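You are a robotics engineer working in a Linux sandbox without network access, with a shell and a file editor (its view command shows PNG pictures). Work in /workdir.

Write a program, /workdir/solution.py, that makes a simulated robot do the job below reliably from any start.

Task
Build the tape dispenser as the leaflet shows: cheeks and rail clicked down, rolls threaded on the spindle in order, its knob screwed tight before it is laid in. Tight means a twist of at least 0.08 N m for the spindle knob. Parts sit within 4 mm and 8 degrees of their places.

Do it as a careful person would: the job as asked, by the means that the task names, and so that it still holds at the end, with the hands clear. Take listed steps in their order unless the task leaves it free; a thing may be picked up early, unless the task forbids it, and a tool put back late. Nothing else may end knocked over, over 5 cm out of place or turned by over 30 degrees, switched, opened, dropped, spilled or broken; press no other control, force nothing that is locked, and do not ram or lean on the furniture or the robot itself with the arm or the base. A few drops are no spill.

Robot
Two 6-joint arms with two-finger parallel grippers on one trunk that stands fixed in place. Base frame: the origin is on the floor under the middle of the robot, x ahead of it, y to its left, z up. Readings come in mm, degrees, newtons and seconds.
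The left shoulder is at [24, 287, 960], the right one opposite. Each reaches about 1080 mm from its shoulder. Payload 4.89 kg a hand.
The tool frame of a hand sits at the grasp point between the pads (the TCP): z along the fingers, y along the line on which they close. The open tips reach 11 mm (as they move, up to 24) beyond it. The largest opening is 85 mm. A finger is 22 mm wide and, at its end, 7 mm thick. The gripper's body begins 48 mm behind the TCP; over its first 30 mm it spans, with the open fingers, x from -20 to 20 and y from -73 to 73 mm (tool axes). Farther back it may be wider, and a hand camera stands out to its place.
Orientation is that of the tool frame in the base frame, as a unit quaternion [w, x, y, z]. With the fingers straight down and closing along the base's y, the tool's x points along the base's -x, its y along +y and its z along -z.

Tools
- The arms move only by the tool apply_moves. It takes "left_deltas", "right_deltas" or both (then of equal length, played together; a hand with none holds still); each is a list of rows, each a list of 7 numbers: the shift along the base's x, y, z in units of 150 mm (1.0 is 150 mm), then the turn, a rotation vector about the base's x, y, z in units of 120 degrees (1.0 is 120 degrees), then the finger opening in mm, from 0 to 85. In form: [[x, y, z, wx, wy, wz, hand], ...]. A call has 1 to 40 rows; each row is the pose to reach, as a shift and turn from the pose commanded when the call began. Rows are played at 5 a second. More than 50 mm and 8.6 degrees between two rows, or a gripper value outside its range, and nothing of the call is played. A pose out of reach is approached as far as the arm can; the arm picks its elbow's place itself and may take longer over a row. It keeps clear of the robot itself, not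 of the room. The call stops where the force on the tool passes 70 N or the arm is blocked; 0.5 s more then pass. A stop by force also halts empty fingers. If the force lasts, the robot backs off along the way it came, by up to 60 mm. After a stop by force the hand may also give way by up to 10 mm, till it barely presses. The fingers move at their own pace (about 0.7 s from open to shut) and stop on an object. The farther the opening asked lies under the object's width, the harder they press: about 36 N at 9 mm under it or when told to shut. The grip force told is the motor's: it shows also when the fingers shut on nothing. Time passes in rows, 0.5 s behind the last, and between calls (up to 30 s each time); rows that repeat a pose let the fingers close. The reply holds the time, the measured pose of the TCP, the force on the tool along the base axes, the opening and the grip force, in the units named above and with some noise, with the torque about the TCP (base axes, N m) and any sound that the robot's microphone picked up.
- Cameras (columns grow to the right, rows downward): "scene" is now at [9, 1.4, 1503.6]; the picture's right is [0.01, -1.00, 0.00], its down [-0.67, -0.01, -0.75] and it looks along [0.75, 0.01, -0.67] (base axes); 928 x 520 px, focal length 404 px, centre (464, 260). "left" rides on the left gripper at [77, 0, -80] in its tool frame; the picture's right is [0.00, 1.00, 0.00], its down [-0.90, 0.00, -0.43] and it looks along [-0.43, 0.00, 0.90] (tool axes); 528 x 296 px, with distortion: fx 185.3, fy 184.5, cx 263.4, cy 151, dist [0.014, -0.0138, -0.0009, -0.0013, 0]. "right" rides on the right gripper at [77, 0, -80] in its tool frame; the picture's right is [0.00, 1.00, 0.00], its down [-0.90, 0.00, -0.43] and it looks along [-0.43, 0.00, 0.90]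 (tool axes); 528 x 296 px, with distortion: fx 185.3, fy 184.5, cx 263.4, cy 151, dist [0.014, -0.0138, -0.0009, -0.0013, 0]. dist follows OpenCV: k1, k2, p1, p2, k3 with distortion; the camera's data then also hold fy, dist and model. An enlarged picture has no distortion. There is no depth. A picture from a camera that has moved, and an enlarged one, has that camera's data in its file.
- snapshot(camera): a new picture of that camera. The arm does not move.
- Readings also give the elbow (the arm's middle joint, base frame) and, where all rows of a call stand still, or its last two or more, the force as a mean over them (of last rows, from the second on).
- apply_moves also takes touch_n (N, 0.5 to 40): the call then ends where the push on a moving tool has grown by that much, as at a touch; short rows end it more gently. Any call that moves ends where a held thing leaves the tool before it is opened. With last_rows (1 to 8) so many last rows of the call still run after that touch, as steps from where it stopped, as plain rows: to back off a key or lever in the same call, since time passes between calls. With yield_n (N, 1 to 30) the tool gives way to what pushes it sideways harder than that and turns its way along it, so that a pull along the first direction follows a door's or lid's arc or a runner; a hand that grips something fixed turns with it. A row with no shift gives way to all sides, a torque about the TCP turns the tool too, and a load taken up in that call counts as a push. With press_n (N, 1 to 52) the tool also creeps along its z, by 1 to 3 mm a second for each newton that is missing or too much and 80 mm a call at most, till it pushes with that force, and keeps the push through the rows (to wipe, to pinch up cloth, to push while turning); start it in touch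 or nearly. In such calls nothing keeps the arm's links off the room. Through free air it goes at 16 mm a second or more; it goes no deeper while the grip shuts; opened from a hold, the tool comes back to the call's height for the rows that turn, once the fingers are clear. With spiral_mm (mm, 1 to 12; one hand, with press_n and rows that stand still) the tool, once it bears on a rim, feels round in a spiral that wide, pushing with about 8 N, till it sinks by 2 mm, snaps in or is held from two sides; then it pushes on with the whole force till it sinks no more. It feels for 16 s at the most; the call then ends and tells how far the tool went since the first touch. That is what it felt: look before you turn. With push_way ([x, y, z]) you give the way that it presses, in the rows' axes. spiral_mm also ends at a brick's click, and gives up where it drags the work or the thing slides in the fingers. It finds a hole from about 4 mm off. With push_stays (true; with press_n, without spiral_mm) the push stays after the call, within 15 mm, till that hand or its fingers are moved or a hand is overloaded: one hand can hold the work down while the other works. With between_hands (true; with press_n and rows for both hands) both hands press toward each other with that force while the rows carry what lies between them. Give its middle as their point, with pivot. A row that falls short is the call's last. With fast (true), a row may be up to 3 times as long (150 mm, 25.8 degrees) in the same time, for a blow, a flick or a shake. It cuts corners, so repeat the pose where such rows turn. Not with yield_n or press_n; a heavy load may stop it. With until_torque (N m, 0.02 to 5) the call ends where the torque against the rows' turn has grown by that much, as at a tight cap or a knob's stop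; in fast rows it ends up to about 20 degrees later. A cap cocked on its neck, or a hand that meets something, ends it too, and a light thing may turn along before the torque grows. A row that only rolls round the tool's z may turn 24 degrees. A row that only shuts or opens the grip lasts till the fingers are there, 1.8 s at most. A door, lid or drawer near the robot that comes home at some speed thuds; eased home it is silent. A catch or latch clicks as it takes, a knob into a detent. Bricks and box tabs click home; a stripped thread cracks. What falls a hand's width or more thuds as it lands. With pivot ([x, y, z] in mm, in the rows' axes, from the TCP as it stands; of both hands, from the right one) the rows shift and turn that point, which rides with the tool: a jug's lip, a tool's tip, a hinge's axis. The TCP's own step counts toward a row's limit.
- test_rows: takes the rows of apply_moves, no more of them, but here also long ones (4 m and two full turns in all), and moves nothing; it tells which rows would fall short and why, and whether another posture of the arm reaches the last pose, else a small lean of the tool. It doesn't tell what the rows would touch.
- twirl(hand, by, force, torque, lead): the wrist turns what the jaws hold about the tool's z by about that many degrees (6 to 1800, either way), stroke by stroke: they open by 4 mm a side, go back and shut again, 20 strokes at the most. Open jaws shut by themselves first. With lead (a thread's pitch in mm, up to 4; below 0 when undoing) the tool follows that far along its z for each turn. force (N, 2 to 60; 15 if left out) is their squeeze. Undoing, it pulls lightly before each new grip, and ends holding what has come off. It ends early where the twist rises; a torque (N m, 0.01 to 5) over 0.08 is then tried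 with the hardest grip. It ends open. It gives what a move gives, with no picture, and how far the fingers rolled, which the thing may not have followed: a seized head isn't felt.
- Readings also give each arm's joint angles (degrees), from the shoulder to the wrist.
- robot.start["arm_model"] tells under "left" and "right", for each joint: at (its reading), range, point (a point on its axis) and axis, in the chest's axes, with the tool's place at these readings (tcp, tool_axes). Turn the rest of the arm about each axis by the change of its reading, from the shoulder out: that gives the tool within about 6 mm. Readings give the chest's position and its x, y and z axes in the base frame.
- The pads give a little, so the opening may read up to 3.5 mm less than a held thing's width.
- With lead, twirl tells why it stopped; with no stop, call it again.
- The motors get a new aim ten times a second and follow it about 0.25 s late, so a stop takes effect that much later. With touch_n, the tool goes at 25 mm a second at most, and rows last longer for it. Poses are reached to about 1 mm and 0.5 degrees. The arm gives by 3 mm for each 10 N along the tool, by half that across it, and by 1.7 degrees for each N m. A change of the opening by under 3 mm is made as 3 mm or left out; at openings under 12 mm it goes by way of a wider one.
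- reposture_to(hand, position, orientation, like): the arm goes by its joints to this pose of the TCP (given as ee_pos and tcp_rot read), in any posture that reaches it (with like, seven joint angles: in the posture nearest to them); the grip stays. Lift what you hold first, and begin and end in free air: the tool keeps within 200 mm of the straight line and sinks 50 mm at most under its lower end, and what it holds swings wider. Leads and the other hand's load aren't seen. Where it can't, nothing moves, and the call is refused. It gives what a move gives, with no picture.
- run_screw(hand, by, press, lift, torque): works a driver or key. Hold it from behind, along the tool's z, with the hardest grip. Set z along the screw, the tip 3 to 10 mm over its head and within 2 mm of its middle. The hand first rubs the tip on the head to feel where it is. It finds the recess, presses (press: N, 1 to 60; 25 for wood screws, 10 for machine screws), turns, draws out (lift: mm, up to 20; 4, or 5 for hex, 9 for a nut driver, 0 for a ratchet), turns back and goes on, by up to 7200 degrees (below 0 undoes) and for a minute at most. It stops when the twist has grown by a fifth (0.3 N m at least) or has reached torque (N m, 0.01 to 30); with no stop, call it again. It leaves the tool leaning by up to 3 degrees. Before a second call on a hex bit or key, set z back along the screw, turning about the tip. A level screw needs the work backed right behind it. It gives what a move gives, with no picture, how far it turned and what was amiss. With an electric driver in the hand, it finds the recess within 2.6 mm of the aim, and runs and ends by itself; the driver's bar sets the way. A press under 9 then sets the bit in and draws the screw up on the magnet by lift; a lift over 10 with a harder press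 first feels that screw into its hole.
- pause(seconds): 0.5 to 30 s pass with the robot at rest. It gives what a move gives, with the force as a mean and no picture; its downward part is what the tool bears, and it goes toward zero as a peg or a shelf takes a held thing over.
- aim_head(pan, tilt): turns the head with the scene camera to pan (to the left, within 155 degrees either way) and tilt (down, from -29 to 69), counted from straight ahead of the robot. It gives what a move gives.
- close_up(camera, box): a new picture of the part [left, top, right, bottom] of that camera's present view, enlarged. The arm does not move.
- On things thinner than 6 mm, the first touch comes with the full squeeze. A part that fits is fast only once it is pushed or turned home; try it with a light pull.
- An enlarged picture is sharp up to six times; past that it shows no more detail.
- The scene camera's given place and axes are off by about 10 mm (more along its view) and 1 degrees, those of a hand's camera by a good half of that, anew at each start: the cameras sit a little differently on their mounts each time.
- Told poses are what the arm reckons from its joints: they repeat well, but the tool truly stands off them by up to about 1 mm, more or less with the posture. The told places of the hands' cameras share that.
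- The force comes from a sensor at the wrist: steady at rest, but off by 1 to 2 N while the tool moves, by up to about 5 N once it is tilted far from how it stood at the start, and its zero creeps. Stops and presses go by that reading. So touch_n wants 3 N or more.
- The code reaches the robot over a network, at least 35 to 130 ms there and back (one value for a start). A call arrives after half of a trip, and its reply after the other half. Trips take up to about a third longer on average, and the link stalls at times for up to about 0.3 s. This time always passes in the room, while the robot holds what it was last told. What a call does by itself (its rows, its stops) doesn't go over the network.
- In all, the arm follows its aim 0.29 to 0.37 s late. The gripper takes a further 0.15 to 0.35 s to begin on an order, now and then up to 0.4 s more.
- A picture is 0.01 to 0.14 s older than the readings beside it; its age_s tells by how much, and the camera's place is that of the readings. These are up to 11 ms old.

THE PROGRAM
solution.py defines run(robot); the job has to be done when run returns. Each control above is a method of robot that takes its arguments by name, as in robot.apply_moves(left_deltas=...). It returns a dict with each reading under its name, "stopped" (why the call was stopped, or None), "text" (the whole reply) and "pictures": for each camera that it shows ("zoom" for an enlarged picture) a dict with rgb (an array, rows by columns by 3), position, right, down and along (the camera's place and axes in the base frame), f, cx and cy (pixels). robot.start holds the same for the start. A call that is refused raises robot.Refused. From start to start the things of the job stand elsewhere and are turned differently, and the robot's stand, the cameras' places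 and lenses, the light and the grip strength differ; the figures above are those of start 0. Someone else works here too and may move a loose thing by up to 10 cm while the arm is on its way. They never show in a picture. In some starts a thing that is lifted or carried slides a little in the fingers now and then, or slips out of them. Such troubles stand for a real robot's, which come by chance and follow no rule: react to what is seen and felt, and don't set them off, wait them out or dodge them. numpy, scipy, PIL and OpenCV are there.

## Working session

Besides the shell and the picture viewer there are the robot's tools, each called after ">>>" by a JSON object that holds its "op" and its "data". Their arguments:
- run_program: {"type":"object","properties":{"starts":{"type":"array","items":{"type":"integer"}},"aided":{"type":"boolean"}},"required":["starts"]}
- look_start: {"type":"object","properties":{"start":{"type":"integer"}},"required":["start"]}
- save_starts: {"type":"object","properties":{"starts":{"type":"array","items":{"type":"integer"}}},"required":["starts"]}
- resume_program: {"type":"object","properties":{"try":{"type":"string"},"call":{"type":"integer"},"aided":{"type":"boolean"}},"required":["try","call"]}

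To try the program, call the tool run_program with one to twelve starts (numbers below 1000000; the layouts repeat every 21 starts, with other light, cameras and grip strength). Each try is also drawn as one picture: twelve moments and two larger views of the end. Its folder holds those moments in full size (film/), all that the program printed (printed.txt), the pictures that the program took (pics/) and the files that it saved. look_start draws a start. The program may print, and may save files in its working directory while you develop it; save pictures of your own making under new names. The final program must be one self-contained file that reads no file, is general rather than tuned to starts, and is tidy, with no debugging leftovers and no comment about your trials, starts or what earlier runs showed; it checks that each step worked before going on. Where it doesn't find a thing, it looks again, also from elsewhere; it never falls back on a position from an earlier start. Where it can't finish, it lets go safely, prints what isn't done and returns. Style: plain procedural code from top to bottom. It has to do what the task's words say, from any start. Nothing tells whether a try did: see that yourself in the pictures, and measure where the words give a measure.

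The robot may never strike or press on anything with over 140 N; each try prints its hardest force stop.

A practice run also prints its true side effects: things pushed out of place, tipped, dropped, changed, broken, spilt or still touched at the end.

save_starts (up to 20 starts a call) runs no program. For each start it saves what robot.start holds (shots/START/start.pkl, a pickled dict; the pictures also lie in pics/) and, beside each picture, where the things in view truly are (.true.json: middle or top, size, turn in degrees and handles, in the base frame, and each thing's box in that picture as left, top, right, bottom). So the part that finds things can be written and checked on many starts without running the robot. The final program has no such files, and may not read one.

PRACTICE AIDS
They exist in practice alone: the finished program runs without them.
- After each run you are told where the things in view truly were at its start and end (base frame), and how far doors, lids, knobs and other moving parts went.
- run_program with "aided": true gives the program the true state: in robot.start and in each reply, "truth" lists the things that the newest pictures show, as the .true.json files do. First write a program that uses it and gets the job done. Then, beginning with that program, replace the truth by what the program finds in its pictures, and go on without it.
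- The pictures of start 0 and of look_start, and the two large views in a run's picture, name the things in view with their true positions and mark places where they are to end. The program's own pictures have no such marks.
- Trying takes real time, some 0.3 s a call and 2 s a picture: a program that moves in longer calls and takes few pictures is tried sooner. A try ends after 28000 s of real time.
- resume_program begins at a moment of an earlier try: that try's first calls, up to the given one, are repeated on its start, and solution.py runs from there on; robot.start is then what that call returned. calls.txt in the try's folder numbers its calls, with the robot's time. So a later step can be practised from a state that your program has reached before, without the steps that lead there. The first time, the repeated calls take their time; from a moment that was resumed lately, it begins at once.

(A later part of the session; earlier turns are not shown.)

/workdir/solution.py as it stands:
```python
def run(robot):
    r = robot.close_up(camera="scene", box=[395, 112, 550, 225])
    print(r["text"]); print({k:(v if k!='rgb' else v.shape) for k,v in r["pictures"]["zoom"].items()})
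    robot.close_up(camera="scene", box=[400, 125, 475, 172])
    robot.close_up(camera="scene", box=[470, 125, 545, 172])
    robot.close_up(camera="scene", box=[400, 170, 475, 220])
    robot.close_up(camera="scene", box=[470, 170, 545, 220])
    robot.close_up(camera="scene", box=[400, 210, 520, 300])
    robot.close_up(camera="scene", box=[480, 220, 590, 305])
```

View /workdir/tmp/m0.png

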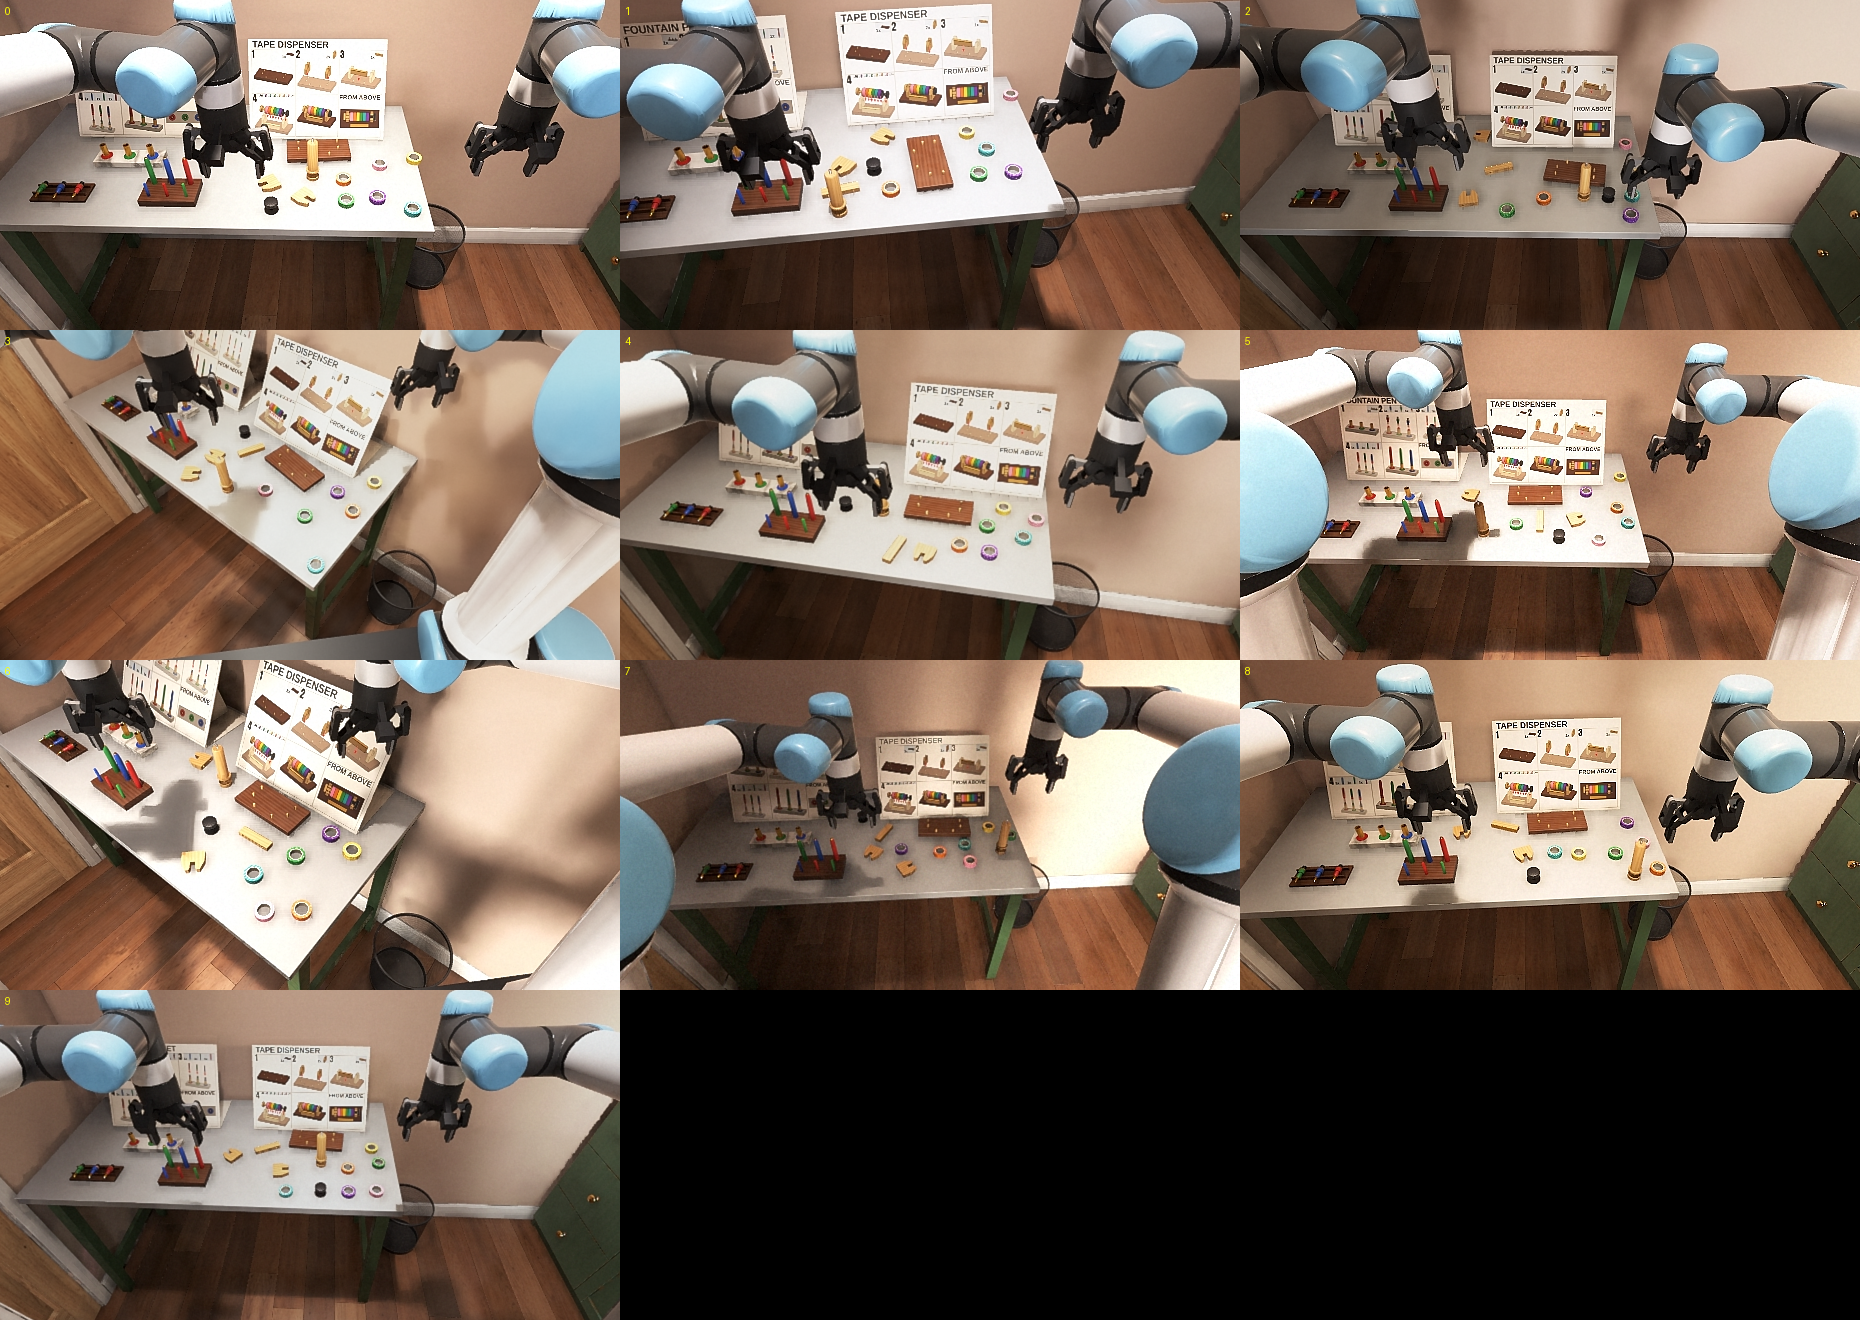

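View /workdir/tmp/m1.png

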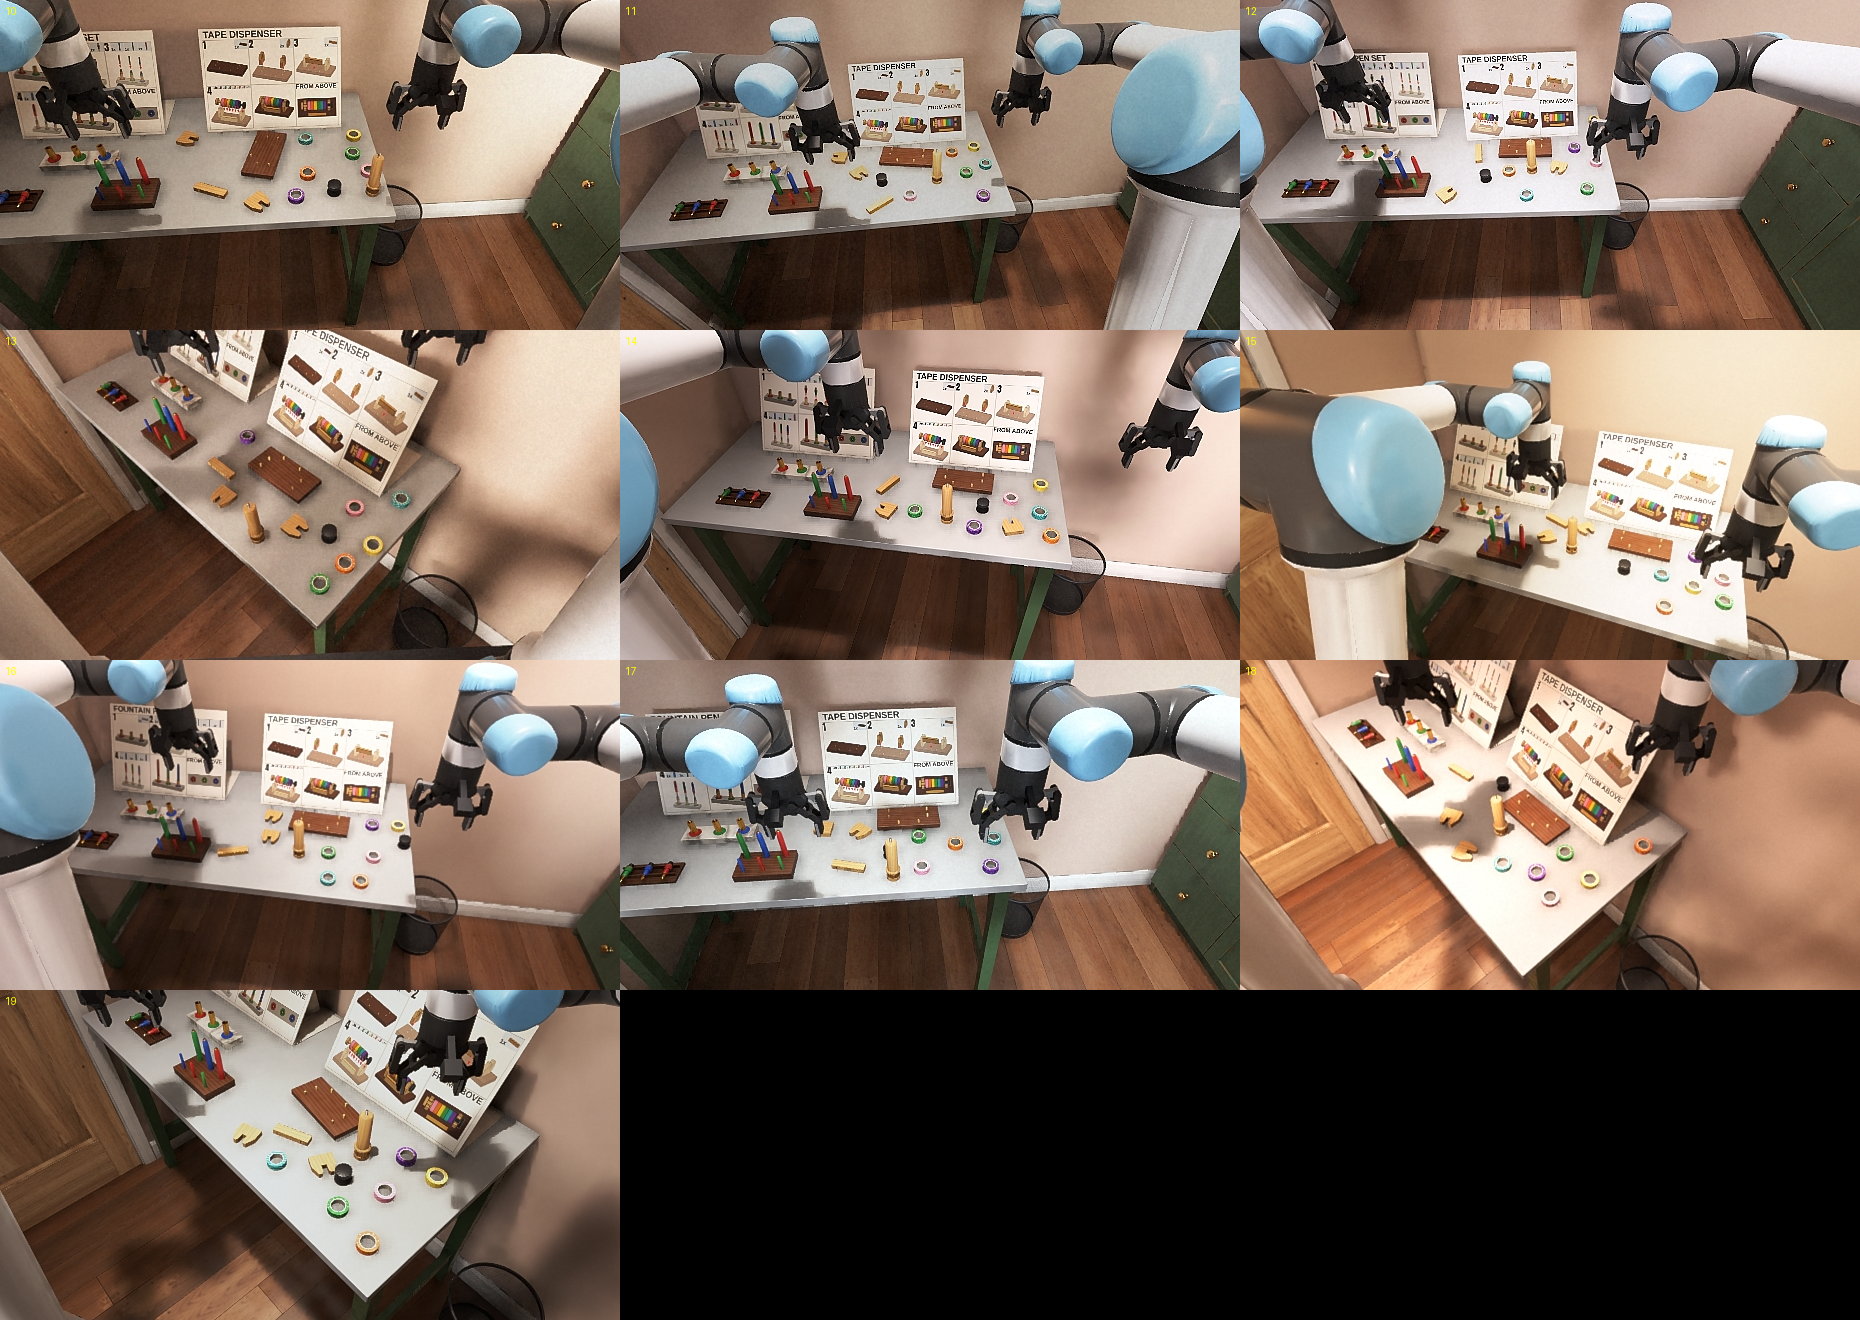

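```bash
cd /workdir; cat > tmp/lay.py <<'EOF'
import json,glob,pickle,numpy as np
def things(s):
    th={}
    for c in ('scene','left','right'):
        for t in json.load(open(f'/workdir/shots/{s}/pics/000_{c}.true.json'))['things']:
            th[(t['name'],tuple(t['centre']))]=t
    return list(th.values())
if __name__=='__main__':
  for s in range(20):
    st=pickle.load(open(f'shots/{s}/start.pkl','rb'))
    out=[]
    for t in sorted(things(s),key=lambda t:t['name']):
        n=t['name']
        if 'pen' in n.split() or 'ink' in n or 'nib' in n: continue
        c=t['centre']
        dl=np.hypot(c[0]-60,c[1]-420); dr=np.hypot(c[0]-60,c[1]+420)
        n=n.replace(' tape roll','').replace('dispenser ','').replace('tape ','').replace('spindle knob','knob')
        out.append(f"{n[:4]}({c[0]:.0f},{c[1]:.0f}"+(f",{t['yaw']:.0f}°" if n in('base','leaflet') else '')+f")[{min(dl,dr):.0f}{'L' if dl<dr else 'R'}]"+('' if t['foot_top_z'][0]==740 else f"z{t['foot_top_z']}"))
    print(s,st['chest position'][2],' '.join(out))
EOF
python3 tmp/lay.py; python3 - <<'EOF'
import sys; sys.path.insert(0,'/workdir/tmp')
from lay import things
import collections
c=collections.Counter()
for s in range(20):
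    for t in things(s): c[(t['name'],tuple(t['size']),t['tilt'],tuple(t['foot_top_z']))]+=1
for k,v in sorted(c.items()): print(k,v)
EOF
```

```text
0 960.1 base(968,4,-85°)[999L] chee(823,139)[813L] chee(770,38)[806L] gree(759,-73)[780R] oran(845,-69)[860R] purp(773,-157)[760R] knob(730,123)[733L] rail(966,326)[911L] spin(859,18)[894L] teal(731,-243)[694R] yell(940,-280)[891R]
1 959.8 base(803,-88,-177°)[814R] chee(815,131)[808L] chee(922,21)[950L] gree(748,-208)[720R] oran(722,12)[778L] purp(745,-295)[696R] knob(797,51)[824L] rail(735,133)[733L] spin(669,133)[673L] teal(838,-247)[797R] yell(913,-206)[879R]
2 960.2 base(845,-63,82°)[862R] chee(1044,264)[996L] chee(733,256)[693L] gree(686,137)[687L] oran(735,34)[778L] purp(672,-213)[646R] knob(744,-157)[733R] rail(868,183)[842L] spin(746,-85)[763R] teal(750,-229)[716R] yell(854,-236)[815R]
3 960.1 base(702,-65,-143°)[734R] chee(716,256)[676L] chee(787,190)[763L] gree(513,-77)[568R] leaf(856,-159,-134°)[838R] oran(514,-217)[497R] purp(589,-186)[578R] knob(886,89)[890L] rail(801,68)[820L] spin(645,143)[647L] teal(357,-87)[446R] yell(615,-306)[567R]
4 960.0 base(863,118,-90°)[858L] chee(920,313)[867L] chee(695,133)[697L] gree(824,-20)[862R] oran(740,47)[776L] purp(727,-31)[772R] knob(837,385)[778L] rail(697,210)[671L] spin(834,276)[787L] teal(796,-118)[796R] yell(907,-62)[920R]
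5 960.1 base(900,59,-88°)[914L] chee(786,-82)[801R] chee(903,290)[853L] gree(759,114)[763L] oran(844,-224)[808R] purp(925,-123)[915R] knob(700,-24)[753R] rail(775,37)[811L] spin(722,214)[693L] teal(771,-250)[731R] yell(1018,-258)[972R]
6 960.0 base(671,-1,-136°)[741R] chee(886,197)[856L] chee(523,195)[515L] gree(509,-47)[584R] leaf(773,-123,-135°)[772R] oran(366,-44)[485R] purp(564,-140)[577R] knob(623,156)[622L] rail(575,47)[636L] spin(785,122)[784L] teal(470,56)[548L] yell(505,-182)[505R]
7 960.0 base(905,-117,-93°)[898R] chee(713,23)[764L] chee(790,138)[783L] gree(854,-352)[797R] oran(780,-91)[792R] purp(802,41)[833L] knob(979,189)[948L] rail(893,103)[891L] spin(781,-301)[731R] teal(812,-181)[789R] yell(903,-283)[854R]
8 959.9 base(920,-77,-87°)[926R] chee(782,30)[821L] chee(893,228)[855L] gree(769,-242)[731R] oran(701,-351)[645R] purp(910,-307)[857R] knob(688,4)[753L] rail(915,92)[916L] spin(681,-278)[637R] teal(785,-62)[809R] yell(774,-133)[770R]
9 959.9 base(919,29,-95°)[944L] chee(833,321)[779L] chee(765,143)[757L] gree(812,-183)[788R] oran(783,-79)[799R] purp(679,-77)[708R] knob(676,9)[741L] rail(877,203)[845L] spin(807,11)[852L] teal(674,117)[685L] yell(887,-165)[865R]
10 960.1 base(864,41,166°)[889L] chee(679,59)[717L] chee(953,274)[905L] gree(853,-215)[819R] oran(777,-76)[795R] purp(694,-39)[740R] knob(709,-141)[706R] rail(732,186)[712L] spin(700,-244)[664R] teal(931,-82)[934R] yell(936,-232)[896R]
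11 960.0 base(899,-15,-101°)[932R] chee(837,154)[821L] chee(931,232)[891L] gree(797,-215)[765R] oran(913,-183)[885R] purp(682,-249)[645R] knob(787,77)[804L] rail(685,84)[710L] spin(775,-110)[779R] teal(831,-291)[782R] yell(936,-271)[889R]
12 960.0 base(900,60,-90°)[914L] chee(798,-54)[824R] chee(689,305)[639L] gree(696,-143)[694R] oran(788,114)[790L] purp(902,-119)[894R] knob(759,189)[736L] rail(882,228)[844L] spin(793,36)[827L] teal(676,52)[718L] yell(1071,-214)[1032R]
13 960.1 base(636,66,46°)[676L] chee(470,37)[561L] chee(571,223)[548L] gree(320,-13)[483R] leaf(768,-97,-135°)[778R] oran(366,-72)[463R] purp(788,173)[769L] knob(441,-42)[537R] rail(670,236)[637L] spin(450,129)[487L] teal(536,-228)[513R] yell(408,-140)[447R]
14 959.9 base(900,70,-93°)[910L] chee(722,-84)[742R] chee(737,288)[690L] gree(745,200)[719L] oran(700,-190)[680R] purp(704,21)[758L] knob(788,2)[839L] rail(853,309)[801L] spin(728,102)[740L] teal(788,-164)[772R] yell(918,-174)[893R]
15 959.9 base(900,60,-90°)[914L] chee(923,243)[881L] chee(839,353)[782L] gree(753,-185)[732R] oran(683,-39)[730R] purp(909,-106)[905R] knob(782,88)[795L] rail(934,348)[877L] spin(812,258)[769L] teal(796,-19)[838R] yell(780,-106)[785R]
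16 959.9 base(901,101,-93°)[899L] chee(919,262)[873L] chee(820,248)[779L] gree(776,59)[802L] oran(676,-41)[723R] purp(924,-68)[933R] knob(847,-167)[827R] rail(741,344)[685L] spin(762,146)[754L] teal(674,50)[717L] yell(931,-152)[911R]
17 960.1 base(950,-40,-90°)[968R] chee(904,107)[900L] chee(925,216)[889L] gree(866,-67)[880R] oran(828,-170)[808R] purp(729,-253)[690R] knob(802,18)[844L] rail(763,130)[760L] spin(720,10)[777L] teal(841,-285)[793R] yell(955,-291)[904R]
18 960.1 base(658,77,-134°)[689L] chee(644,310)[594L] chee(530,244)[502L] gree(541,-10)[632R] leaf(789,-29,-136°)[827R] oran(574,-211)[555R] purp(478,58)[553L] knob(778,181)[757L] rail(830,319)[777L] spin(608,163)[605L] teal(500,144)[519L] yell(464,-72)[533R]
19 960.1 base(767,10,36°)[817L] chee(590,14)[668L] chee(669,193)[650L] gree(482,-19)[582R] oran(404,-76)[486R] purp(622,-167)[616R] knob(560,-30)[634R] rail(678,88)[702L] spin(628,-70)[667R] teal(597,116)[617L] yell(567,-225)[543R]
('blue pen barrel', (15.0, 15.0, 88.0), 0, (761.0, 849.0)) 19
('dispenser base', (190.0, 90.0, 31.0), 0, (740.0, 771.0)) 20
('dispenser cheek', (14.0, 54.0, 52.0), 90, (740.0, 754.0)) 40
('green ink cartridge', (7.0, 7.0, 60.0), 0, (745.0, 805.0)) 19
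('green pen barrel', (15.0, 15.0, 88.0), 0, (761.0, 849.0)) 2
('green tape roll', (44.0, 44.0, 15.0), 0, (740.0, 755.0)) 20
('leaflet', (420.0, 193.0, 265.0), 0, (740.0, 1005.0)) 4
('orange tape roll', (44.0, 44.0, 15.0), 0, (740.0, 755.0)) 20
('pink tape roll', (44.0, 44.0, 15.0), 0, (740.0, 755.0)) 20
('purple tape roll', (44.0, 44.0, 15.0), 0, (740.0, 755.0)) 20
('red ink cartridge', (7.0, 7.0, 60.0), 0, (745.0, 805.0)) 15
('red pen barrel', (15.0, 15.0, 88.0), 0, (761.0, 849.0)) 20
('spindle knob', (38.0, 38.0, 33.0), 0, (740.0, 773.0)) 20
('tape rail', (90.0, 14.0, 24.0), 90, (740.0, 754.0)) 20
('tape spindle', (38.0, 38.0, 138.0), 0, (740.0, 878.0)) 20
('teal tape roll', (44.0, 44.0, 15.0), 0, (740.0, 755.0)) 20
('yellow tape roll', (44.0, 44.0, 15.0), 0, (740.0, 755.0)) 20
```

```bash
cd /workdir; python3 -c "import matplotlib; print(matplotlib.__version__)"; pip list 2>/dev/null | head -40; python3 - <<'EOF'
import sys; sys.path.insert(0,'/workdir/tmp')
from lay import things
import numpy as np
for s in range(20):
    T=things(s)
    r=[t for t in T if t['name']=='red pen barrel'][0]
    a=np.radians(r['yaw']-180); R=np.array([[np.cos(a),np.sin(a)],[-np.sin(a),np.cos(a)]])
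    out=[]
    for t in sorted(T,key=lambda t:t['name']):
        n=t['name']
        if 'barrel' in n or 'cartridge' in n: continue
        p=R@(np.array(t['centre'][:2])-r['centre'][:2])
        n=n.replace(' tape roll','').replace('dispenser ','').replace('tape ','').replace('spindle knob','knob')
        out.append(f"{n[:2]}({p[0]:.0f},{p[1]:.0f}"+(f",{(t['yaw']-r['yaw'])%360-180:.0f}°" if n in('base','leaflet') else '')+")")
    print(s,r['centre'][:2],r['yaw'],' '.join(out))
EOF
```

```text
0 [805.0, 350.0] 180.0 ba(163,-346,-85°) ch(18,-211) ch(-35,-312) gr(-46,-423) or(40,-419) pi(107,-527) pu(-32,-507) kn(-75,-227) ra(161,-24) sp(54,-332) te(-74,-593) ye(135,-630)
1 [755.0, 250.0] 180.0 ba(48,-338,-177°) ch(60,-119) ch(167,-229) gr(-7,-458) or(-33,-238) pi(320,-621) pu(-10,-545) kn(42,-199) ra(-20,-117) sp(-86,-117) te(83,-497) ye(158,-456)
2 [755.0, 350.0] 180.0 ba(90,-413,82°) ch(289,-86) ch(-22,-94) gr(-69,-213) or(-20,-316) pi(247,-593) pu(-83,-563) kn(-11,-507) ra(113,-167) sp(-9,-435) te(-5,-579) ye(99,-586)
3 [852.0, 279.0] 135.0 ba(137,-349,-98°) ch(-80,-112) ch(17,-109) gr(12,-491) le(313,-307,-89°) or(112,-590) pi(16,-338) pu(143,-515) kn(158,-110) ra(113,-185) sp(-50,-243) te(-91,-609) ye(246,-581)
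4 [755.0, 450.0] 180.0 ba(108,-332,-90°) ch(165,-137) ch(-60,-317) gr(69,-470) or(-15,-403) pi(120,-604) pu(-28,-481) kn(82,-65) ra(-58,-240) sp(79,-174) te(41,-568) ye(152,-512)
5 [755.0, 350.0] 180.0 ba(145,-291,-88°) ch(31,-432) ch(148,-60) gr(4,-236) or(89,-574) pi(-59,-497) pu(170,-473) kn(-55,-374) ra(20,-313) sp(-33,-136) te(16,-600) ye(263,-608)
6 [781.0, 350.0] 135.0 ba(170,-326,-91°) ch(182,-34) ch(-73,-292) gr(88,-473) le(329,-340,-90°) or(-15,-572) pi(-66,-509) pu(193,-500) kn(25,-249) ra(69,-360) sp(164,-158) te(-12,-428) ye(181,-571)
7 [755.0, 250.0] 180.0 ba(150,-367,-93°) ch(-42,-227) ch(35,-112) gr(99,-602) or(25,-341) pi(-25,-436) pu(47,-209) kn(224,-61) ra(138,-147) sp(26,-551) te(57,-431) ye(148,-533)
8 [755.0, 250.0] 180.0 ba(165,-327,-87°) ch(27,-220) ch(138,-22) gr(14,-492) or(-54,-601) pi(57,-585) pu(155,-557) kn(-67,-246) ra(160,-158) sp(-74,-528) te(30,-312) ye(19,-383)
9 [755.0, 400.0] 180.0 ba(164,-371,-95°) ch(78,-79) ch(10,-257) gr(57,-583) or(28,-479) pi(-69,-564) pu(-76,-477) kn(-79,-391) ra(122,-197) sp(52,-389) te(-81,-283) ye(132,-565)
10 [755.0, 350.0] 180.0 ba(109,-309,166°) ch(-76,-291) ch(198,-76) gr(98,-565) or(22,-426) pi(21,-598) pu(-61,-389) kn(-46,-491) ra(-23,-164) sp(-55,-594) te(176,-432) ye(181,-582)
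11 [755.0, 300.0] 180.0 ba(144,-315,-101°) ch(82,-146) ch(176,-68) gr(42,-515) or(158,-483) pi(-42,-314) pu(-73,-549) kn(32,-223) ra(-70,-216) sp(20,-410) te(76,-591) ye(181,-571)
12 [755.0, 400.0] 180.0 ba(145,-340,-90°) ch(43,-454) ch(-66,-95) gr(-59,-543) or(33,-286) pi(70,-589) pu(147,-519) kn(4,-211) ra(127,-172) sp(38,-364) te(-79,-348) ye(316,-614)
13 [781.0, 350.0] 135.0 ba(98,-303,91°) ch(1,-441) ch(-59,-238) gr(-69,-583) le(307,-325,-90°) or(5,-592) pi(139,-512) pu(130,-120) kn(37,-518) ra(2,-159) sp(-78,-390) te(235,-582) ye(83,-610)
14 [755.0, 400.0] 180.0 ba(145,-330,-93°) ch(-33,-484) ch(-18,-112) gr(-10,-200) or(-55,-590) pi(83,-481) pu(-51,-379) kn(33,-398) ra(98,-91) sp(-27,-298) te(33,-564) ye(163,-574)
15 [755.0, 400.0] 180.0 ba(145,-340,-90°) ch(168,-157) ch(84,-47) gr(-2,-585) or(-72,-439) pi(84,-584) pu(154,-506) kn(27,-312) ra(179,-52) sp(57,-142) te(41,-419) ye(25,-506)
16 [755.0, 450.0] 180.0 ba(146,-349,-93°) ch(164,-188) ch(65,-202) gr(21,-391) or(-79,-491) pi(23,-524) pu(169,-518) kn(92,-617) ra(-14,-106) sp(7,-304) te(-81,-400) ye(176,-602)
17 [805.0, 300.0] 180.0 ba(145,-340,-90°) ch(99,-193) ch(120,-84) gr(61,-367) or(23,-470) pi(-63,-367) pu(-76,-553) kn(-3,-282) ra(-42,-170) sp(-85,-290) te(36,-585) ye(150,-591)
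18 [781.0, 421.0] 135.0 ba(156,-330,-89°) ch(-18,-175) ch(-52,-303) gr(135,-474) le(324,-313,-91°) or(301,-593) pi(21,-544) pu(42,-471) kn(168,-172) ra(107,-37) sp(60,-305) te(-3,-395) ye(124,-573)
19 [852.0, 279.0] 135.0 ba(130,-250,81°) ch(2,-373) ch(-69,-190) gr(-51,-472) or(-66,-568) pi(47,-511) pu(153,-478) kn(12,-425) ra(12,-258) sp(88,-405) te(-65,-296) ye(155,-558)Traceback (most recent call last):
  File "<string>", line 1, in <module>
    import matplotlib; print(matplotlib.__version__)
    ^^^^^^^^^^^^^^^^^
ModuleNotFoundError: No module named 'matplotlib'
```

```bash
cd /workdir; mkdir -p dev; cat > dev/base.py <<'EOF'
import time, pickle
import numpy as np
from scipy.spatial.transform import Rotation as Rot

def unit(v):
    v=np.asarray(v,float); return v/np.linalg.norm(v)
def pose_of(r,h):
    q=r[h+"_tcp_rot"]
    return np.array(r[h+"_ee_pos"],float), Rot.from_quat([q[1],q[2],q[3],q[0]]).as_matrix()
def frame(z,y):
    z=unit(z); y=unit(np.asarray(y,float)-z*np.dot(y,z)); return np.column_stack([np.cross(y,z),y,z])
S={}
def go(robot,h,p,R,g,step=40,hold=0,**kw):
    p0,R0=pose_of(S['r'],h)
    d=np.asarray(p,float)-p0; w=Rot.from_matrix(R@R0.T).as_rotvec(degrees=True)
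    n=int(max(1,np.ceil(np.linalg.norm(d)/step),np.ceil(np.linalg.norm(w)/8)))
    rows=[[*(d*k/n/150),*(w*k/n/120),g] for k in range(1,n+1)]
    rows+= [rows[-1]]*hold
    t=time.time()
    r=robot.apply_moves(**{h+"_deltas":[[float(x) for x in q] for q in rows]},**kw)
    S['r']=r
    p1,R1=pose_of(r,h)
    print('go',h,np.round(p,1),'err',np.round(p1-p,2),np.round(Rot.from_matrix(R1@R.T).as_rotvec(degrees=True),2),r['stopped'],'real %.1f'%(time.time()-t),list(r['pictures']),r[h+'_joint angles'])
    return r
EOF
cat dev/base.py > solution.py; cat >> solution.py <<'EOF'
def run(robot):
    S['r']=robot.start
    print([m for m in dir(robot) if not m.startswith('_')])
    R=frame([0,0,-1],[0,1,0])
    r=go(robot,'left',[760,90,900],R,85)
    print(r['text'])
    t=time.time(); r=robot.snapshot(camera='left'); print('snap',time.time()-t, r['text'])
    t=time.time(); robot.close_up(camera='left',box=[176,60,352,160]); print('zoom',time.time()-t)
    r=go(robot,'left',[760,90,900],R,85,hold=2)
    r=go(robot,'left',[780,90,830],R,85,hold=2)
    robot.close_up(camera='left',box=[132,60,396,208])
    robot.close_up(camera='scene',box=[350,150,520,300])
    R=frame([0,0,-1],[1,0,0])
    r=go(robot,'left',[780,90,950],R,85,hold=2)
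    robot.close_up(camera='scene',box=[330,100,520,260])
    R=frame([1,0,0],[0,0,1])
    r=go(robot,'right',[600,-200,1100],frame([0.3,1,0],[0,0,1]),85,hold=2)
    r=robot.snapshot(camera='scene')
    print(robot.test_rows(left_deltas=[[2,0,0,0,0,0,85]])['text'])
EOF
```

```text
(no output)
```

>>> {"op": "run_program", "data": {"starts": [0], "aided": true}}

```text
start 0: the program ran to its end; ended at 13 s after 12 calls; force stops 0; side effects: none; picture: runs/003_start0/film.png
truly, at the start (base frame, mm): dispenser base middle [968.0, 4.0, 755.0], turned -85.0 degrees; tape spindle middle [859.0, 18.0, 809.0], turned -135.0 degrees; pink tape roll middle [912.0, -177.0, 747.0], turned 11.0 degrees; orange tape roll middle [845.0, -69.0, 747.0], turned -108.0 degrees; yellow tape roll middle [940.0, -280.0, 747.0], turned 46.0 degrees; green tape roll middle [759.0, -73.0, 747.0], turned 88.0 degrees; teal tape roll middle [731.0, -243.0, 747.0], turned 18.0 degrees; purple tape roll middle [773.0, -157.0, 747.0], turned -5.0 degrees; dispenser cheek middle [823.0, 139.0, 747.0], turned 111.0 degrees; dispenser cheek middle [770.0, 38.0, 747.0], turned -143.0 degrees; tape rail middle [966.0, 326.0, 747.0], turned 169.0 degrees; spindle knob middle [730.0, 123.0, 756.0], turned -52.0 degrees; green ink cartridge middle [755.0, 350.0, 775.0], turned -180.0 degrees; red pen barrel middle [805.0, 350.0, 805.0], turned 180.0 degrees; red ink cartridge middle [755.0, 400.0, 775.0], turned -180.0 degrees; blue pen barrel middle [805.0, 400.0, 805.0], turned 180.0 degrees
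truly, at the end (base frame, mm): dispenser base middle [968.0, 4.0, 755.0], turned -85.0 degrees; tape spindle middle [859.0, 18.0, 809.0], turned -135.0 degrees; pink tape roll middle [912.0, -177.0, 747.0], turned 11.0 degrees; orange tape roll middle [845.0, -69.0, 747.0], turned -108.0 degrees; yellow tape roll middle [940.0, -280.0, 747.0], turned 46.0 degrees; green tape roll middle [759.0, -73.0, 747.0], turned 88.0 degrees; teal tape roll middle [731.0, -243.0, 747.0], turned 18.0 degrees; purple tape roll middle [773.0, -157.0, 747.0], turned -5.0 degrees; dispenser cheek middle [823.0, 139.0, 747.0], turned 111.0 degrees; dispenser cheek middle [770.0, 38.0, 747.0], turned -143.0 degrees; tape rail middle [966.0, 326.0, 747.0], turned 169.0 degrees; spindle knob middle [730.0, 123.0, 756.0], turned -52.0 degrees; red pen barrel middle [805.0, 350.0, 805.0], turned 180.0 degrees; green ink cartridge middle [755.0, 350.0, 775.0], turned -180.0 degrees; blue pen barrel middle [805.0, 400.0, 805.0], turned 180.0 degrees; red ink cartridge middle [755.0, 400.0, 775.0], turned -180.0 degrees
['Refused', 'start']
go left [760  90 900] err [-0.1  0.2  0. ] [0.   0.11 0.  ] None real 0.5 [] [15.2, 43.3, 0.0, 65.5, 108.7, 90.0, 15.3]
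time_s: 2.1
left_ee_pos: [759.9, 90.2, 900.0]
left_tcp_rot: [-0.001, 0.0, 1.0, 0.0]
left_contact_force: [-0.6, -0.3, 0.5]
left_ft_torque: [0.04, -0.1, 0.01]
left_finger_gap: 85.3
left_finger_force: 0.0
left_joint angles: [15.2, 43.3, 0.0, 65.5, 108.7, 90.0, 15.3]
left_elbow: [340.0, 337.0, 1268.9]
right_ee_pos: [557.3, -327.6, 1036.3]
right_tcp_rot: [0.0, 0.0, 1.0, 0.0]
right_contact_force: [0.0, 0.2, 0.1]
right_ft_torque: [-0.03, 0.0, 0.01]
right_finger_gap: 85.3
right_finger_force: 0.1
right_joint angles: [-4.8, 1.4, 0.0, 104.4, 105.8, 90.0, -4.8]
right_elbow: [71.1, -413.9, 1385.0]
left joints allow a turn about the tool's z of: [190.0, -160.0]
chest position: [-0.1, 0.0, 960.1]
chest axes: [[1.0, -0.0001, 0.0], [0.0001, 1.0, 0.0], [0.0, 0.0, 1.0]]
head pan, tilt: [0.8, 41.8]
snap 0.420604944229126 taken
zoom 0.26570653915405273
go left [760  90 900] err [-0.4  0.  -0.4] [0. 0. 0.] None real 0.3 [] [15.3, 43.2, 0.0, 65.8, 109.1, 90.0, 15.3]
go left [780  90 830] err [0.3 0.2 0.3] [0. 0. 0.] None real 0.4 [] [14.9, 49.7, 0.0, 64.8, 114.5, 90.0, 14.9]
go left [780  90 950] err [-0.2  0.   0.5] [-0.41 -0.24  0.16] None real 0.9 [] [14.8, 43.8, 0.0, 57.1, 101.2, 89.7, -75.1]
go right [ 600 -200 1100] err [-0.1  0.  -0.1] [-0.47  0.15 -0.47] None real 1.0 [] [-18.0, 7.3, 0.0, 112.8, 64.2, 0.9, -55.9]
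left hand would fall short: row 1 (row 1: joint 3 at its end (1 is at the shoulder); short by 189.0 mm and 0.0 degrees; no clear posture reaches the last pose from here)
```

```bash
cd /workdir; ls runs/003_start0/pics; python3 - <<'EOF'
from PIL import Image
import glob
fs=sorted(glob.glob('runs/003_start0/pics/*.png'))[3:]
print(fs)
W=Image.new('RGB',(2*928,3*520))
for i,f in enumerate(fs[:6]):
    im=Image.open(f); print(im.size)
    W.paste(im,((i%2)*928,(i//2)*520))
W.save('tmp/m.png')
EOF
```

```text
000_left.json
000_left.png
000_right.json
000_right.png
000_scene.json
000_scene.png
002_left.json
002_left.png
003_zoom.json
003_zoom.png
007_zoom.json
007_zoom.png
008_zoom.json
008_zoom.png
010_zoom.json
010_zoom.png
013_scene.json
013_scene.png
['runs/003_start0/pics/002_left.png', 'runs/003_start0/pics/003_zoom.png', 'runs/003_start0/pics/007_zoom.png', 'runs/003_start0/pics/008_zoom.png', 'runs/003_start0/pics/010_zoom.png', 'runs/003_start0/pics/013_scene.png']
(528, 296)
(528, 296)
(528, 296)
(928, 520)
(928, 520)
(928, 520)
```

View /workdir/tmp/m.png

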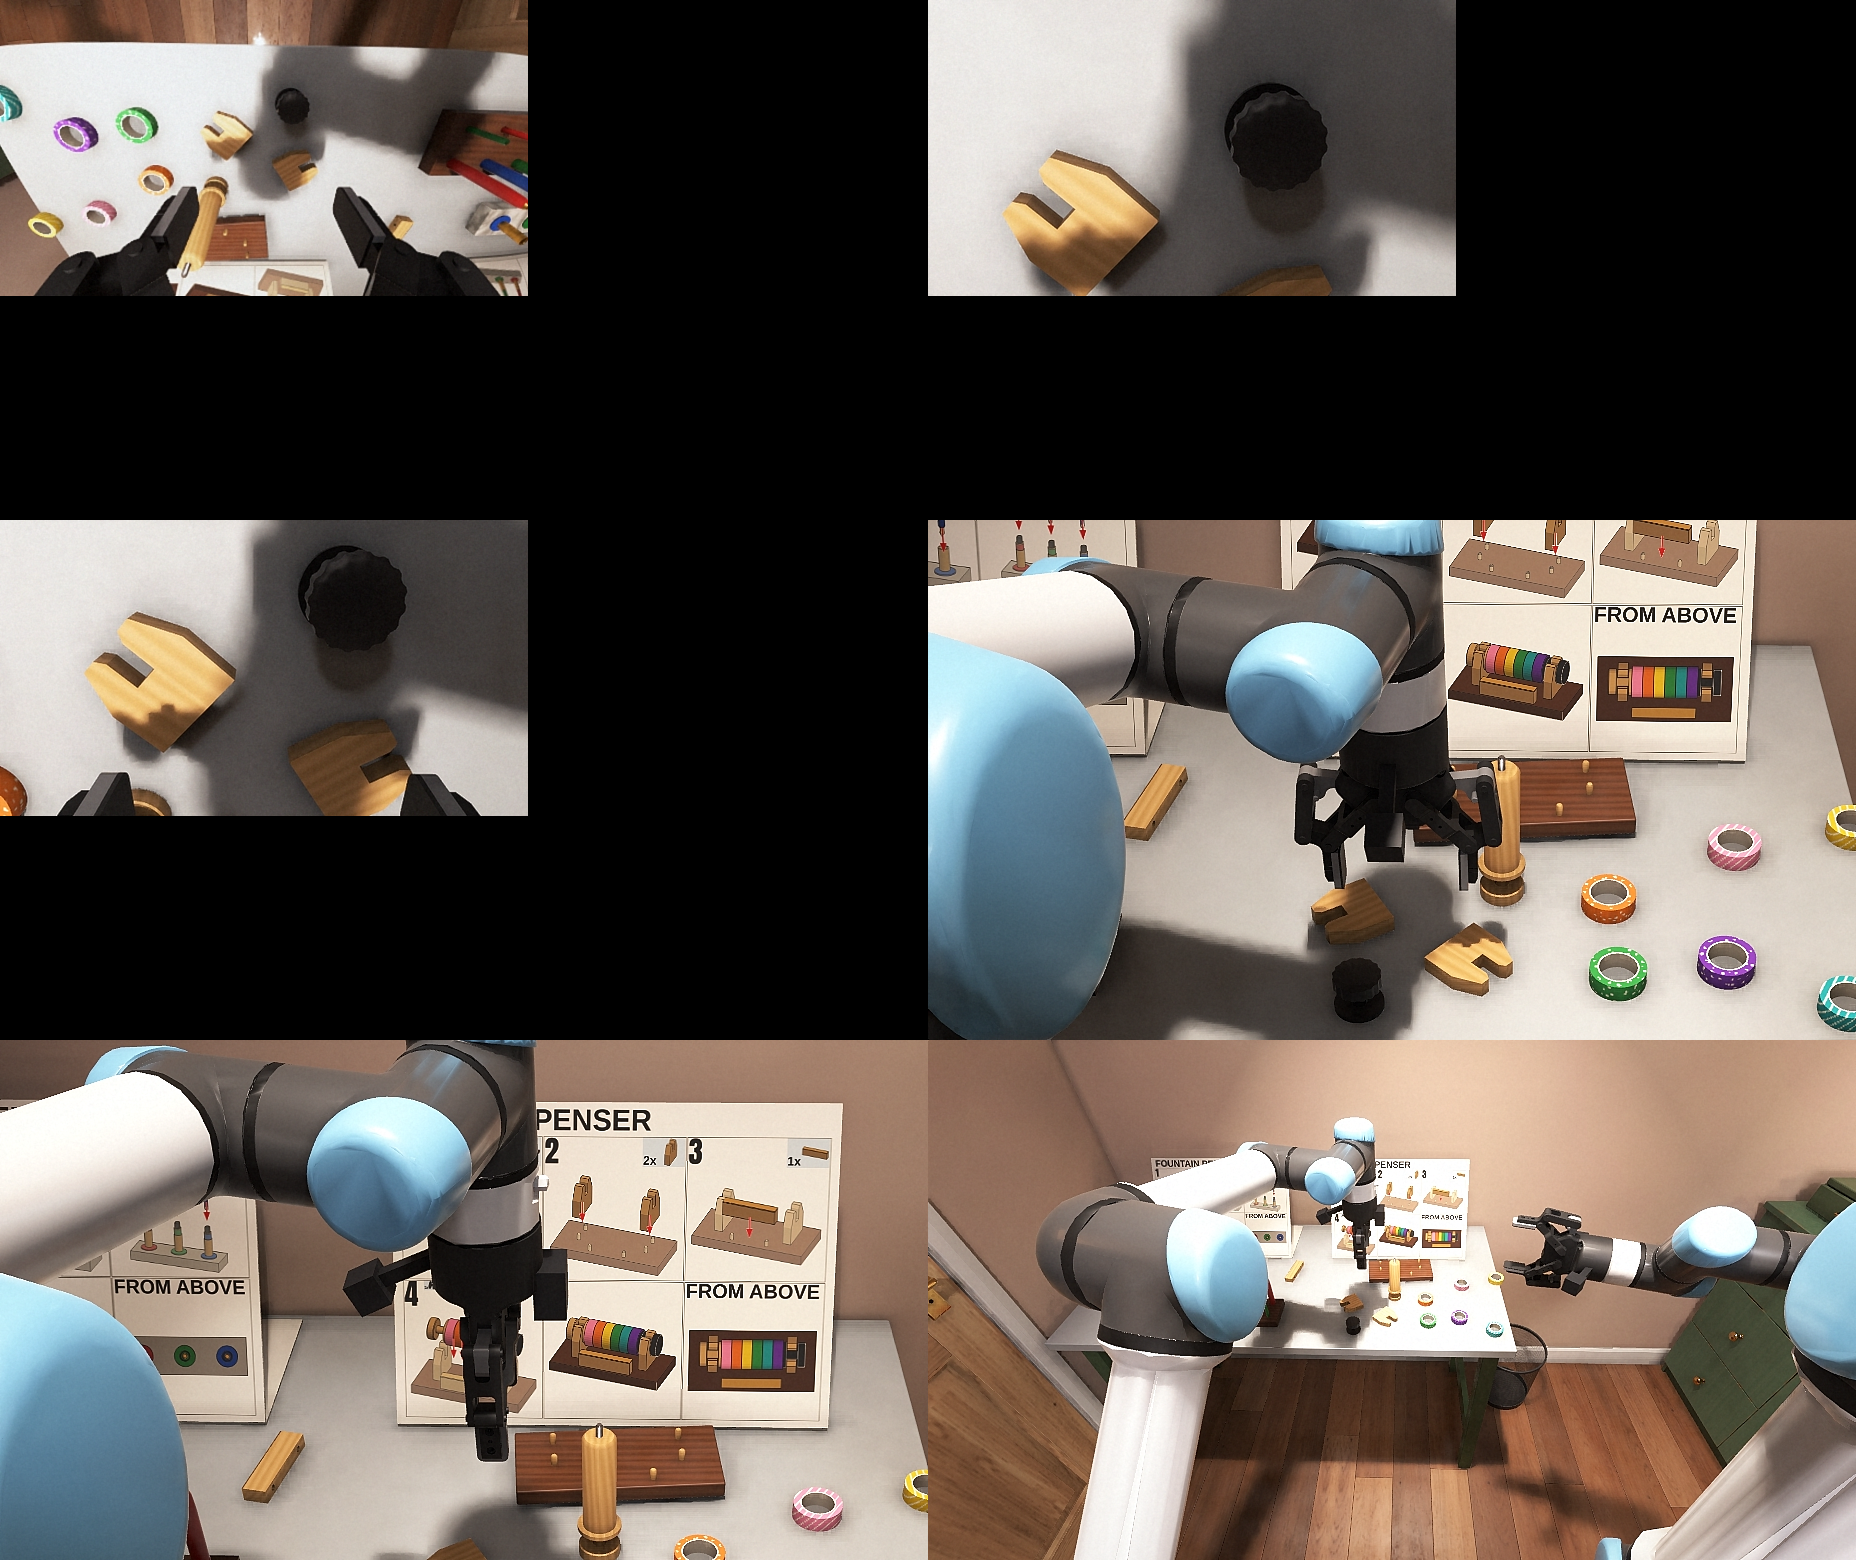

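```bash
cd /workdir; cat >> dev/base.py <<'EOF'
def cam_of(r,h):
    p,R=pose_of(r,h)
    a=np.array([-0.4305,0,0.9026]); rt=np.array([0,1.,0]); dn=np.cross(a,rt)
    return dict(position=p+R@[77,0,-80],right=R@rt,down=R@dn,along=R@a,f=185.3,cx=263.4,cy=151.)
def proj(c,P):
    d=np.asarray(P,float)-c['position']
    return np.array([c['cx']+c['f']*(d@c['right'])/(d@c['along']),c['cy']+c['f']*(d@c['down'])/(d@c['along'])])
def zoom(robot,cam,P,rad):
    c=robot.start['pictures']['scene'] if cam=='scene' else cam_of(S['r'],cam)
    u=proj(c,P); k=rad*c['f']/((np.asarray(P)-c['position'])@c['along'])
    return robot.close_up(camera=cam,box=[float(x) for x in (u[0]-k*1.784,u[1]-k,u[0]+k*1.784,u[1]+k)])
EOF
cat dev/base.py > solution.py; cat >> solution.py <<'EOF'
def aim(robot,h,P,d,view,y,g=85):
    view=unit(view); y=unit(np.array(y,float)-view*np.dot(y,view))
    C=np.column_stack([y,np.cross(view,y),view])
    a=np.array([-0.4305,0,0.9026]); rt=np.array([0,1.,0]); dn=np.cross(a,rt)
    R=C@np.column_stack([rt,dn,a]).T
    return go(robot,h,np.array(P)-view*d-R@[77,0,-80],R,g,hold=1)
def run(robot):
    S['r']=robot.start
    c=robot.start['pictures']['scene']
    go(robot,'left',[500,400,1100],frame([0,0,-1],[0,1,0]),85)
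    P=np.array([560,-30,1010.]); v=unit(P-c['position'])
    z=unit(np.cross(v,[0,0,-1]))
    print(z)
    go(robot,'right',P,frame(z,-v*-1),85,hold=2)
    zoom(robot,'scene',P-z*110,110)
    for g in (85,54,14):
        go(robot,'right',P,frame(z,np.cross(v,z)),g,hold=4)
        zoom(robot,'scene',P-z*60,95)
    go(robot,'right',[557,-327,1036],frame([0,0,-1],[0,1,0]),85)
    for P,rad in (([968,4,760],70),([859,18,809],75),([823,139,747],45),([966,326,747],45),([730,123,756],45),([845,-69,747],45)):
        zoom(robot,'scene',P,rad)
    aim(robot,'left',[770,38,754],190,[0,0,-1],[0,1,0]); zoom(robot,'left',[770,38,754],40)
    aim(robot,'left',[730,123,773],170,[0,0,-1],[0,1,0]); zoom(robot,'left',[730,123,773],30)
    aim(robot,'left',[859,18,840],230,[1,-0.5,-0.5],[0.5,1,0]); zoom(robot,'left',[859,18,809],75);zoom(robot,'left',[859,18,760],36);zoom(robot,'left',[859,18,865],36)
    go(robot,'left',[500,400,1100],frame([0,0,-1],[0,1,0]),85)
    aim(robot,'right',[759,-73,755],170,[0,0,-1],[0,1,0]); zoom(robot,'right',[759,-73,755],28)
    go(robot,'right',[800,-100,1000],frame([0,0,-1],[0,1,0]),85)
    aim(robot,'right',[968,4,760],300,[0.5,0.25,-1],[0,1,0]); zoom(robot,'right',[968,4,760],65)
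    aim(robot,'right',[730,123,756],260,[0.2,1,-0.6],[-1,0,0]); zoom(robot,'right',[730,123,756],40); zoom(robot,'right',[823,139,747],50); zoom(robot,'right',[966,326,747],60)
EOF
```

```text
(no output)
```

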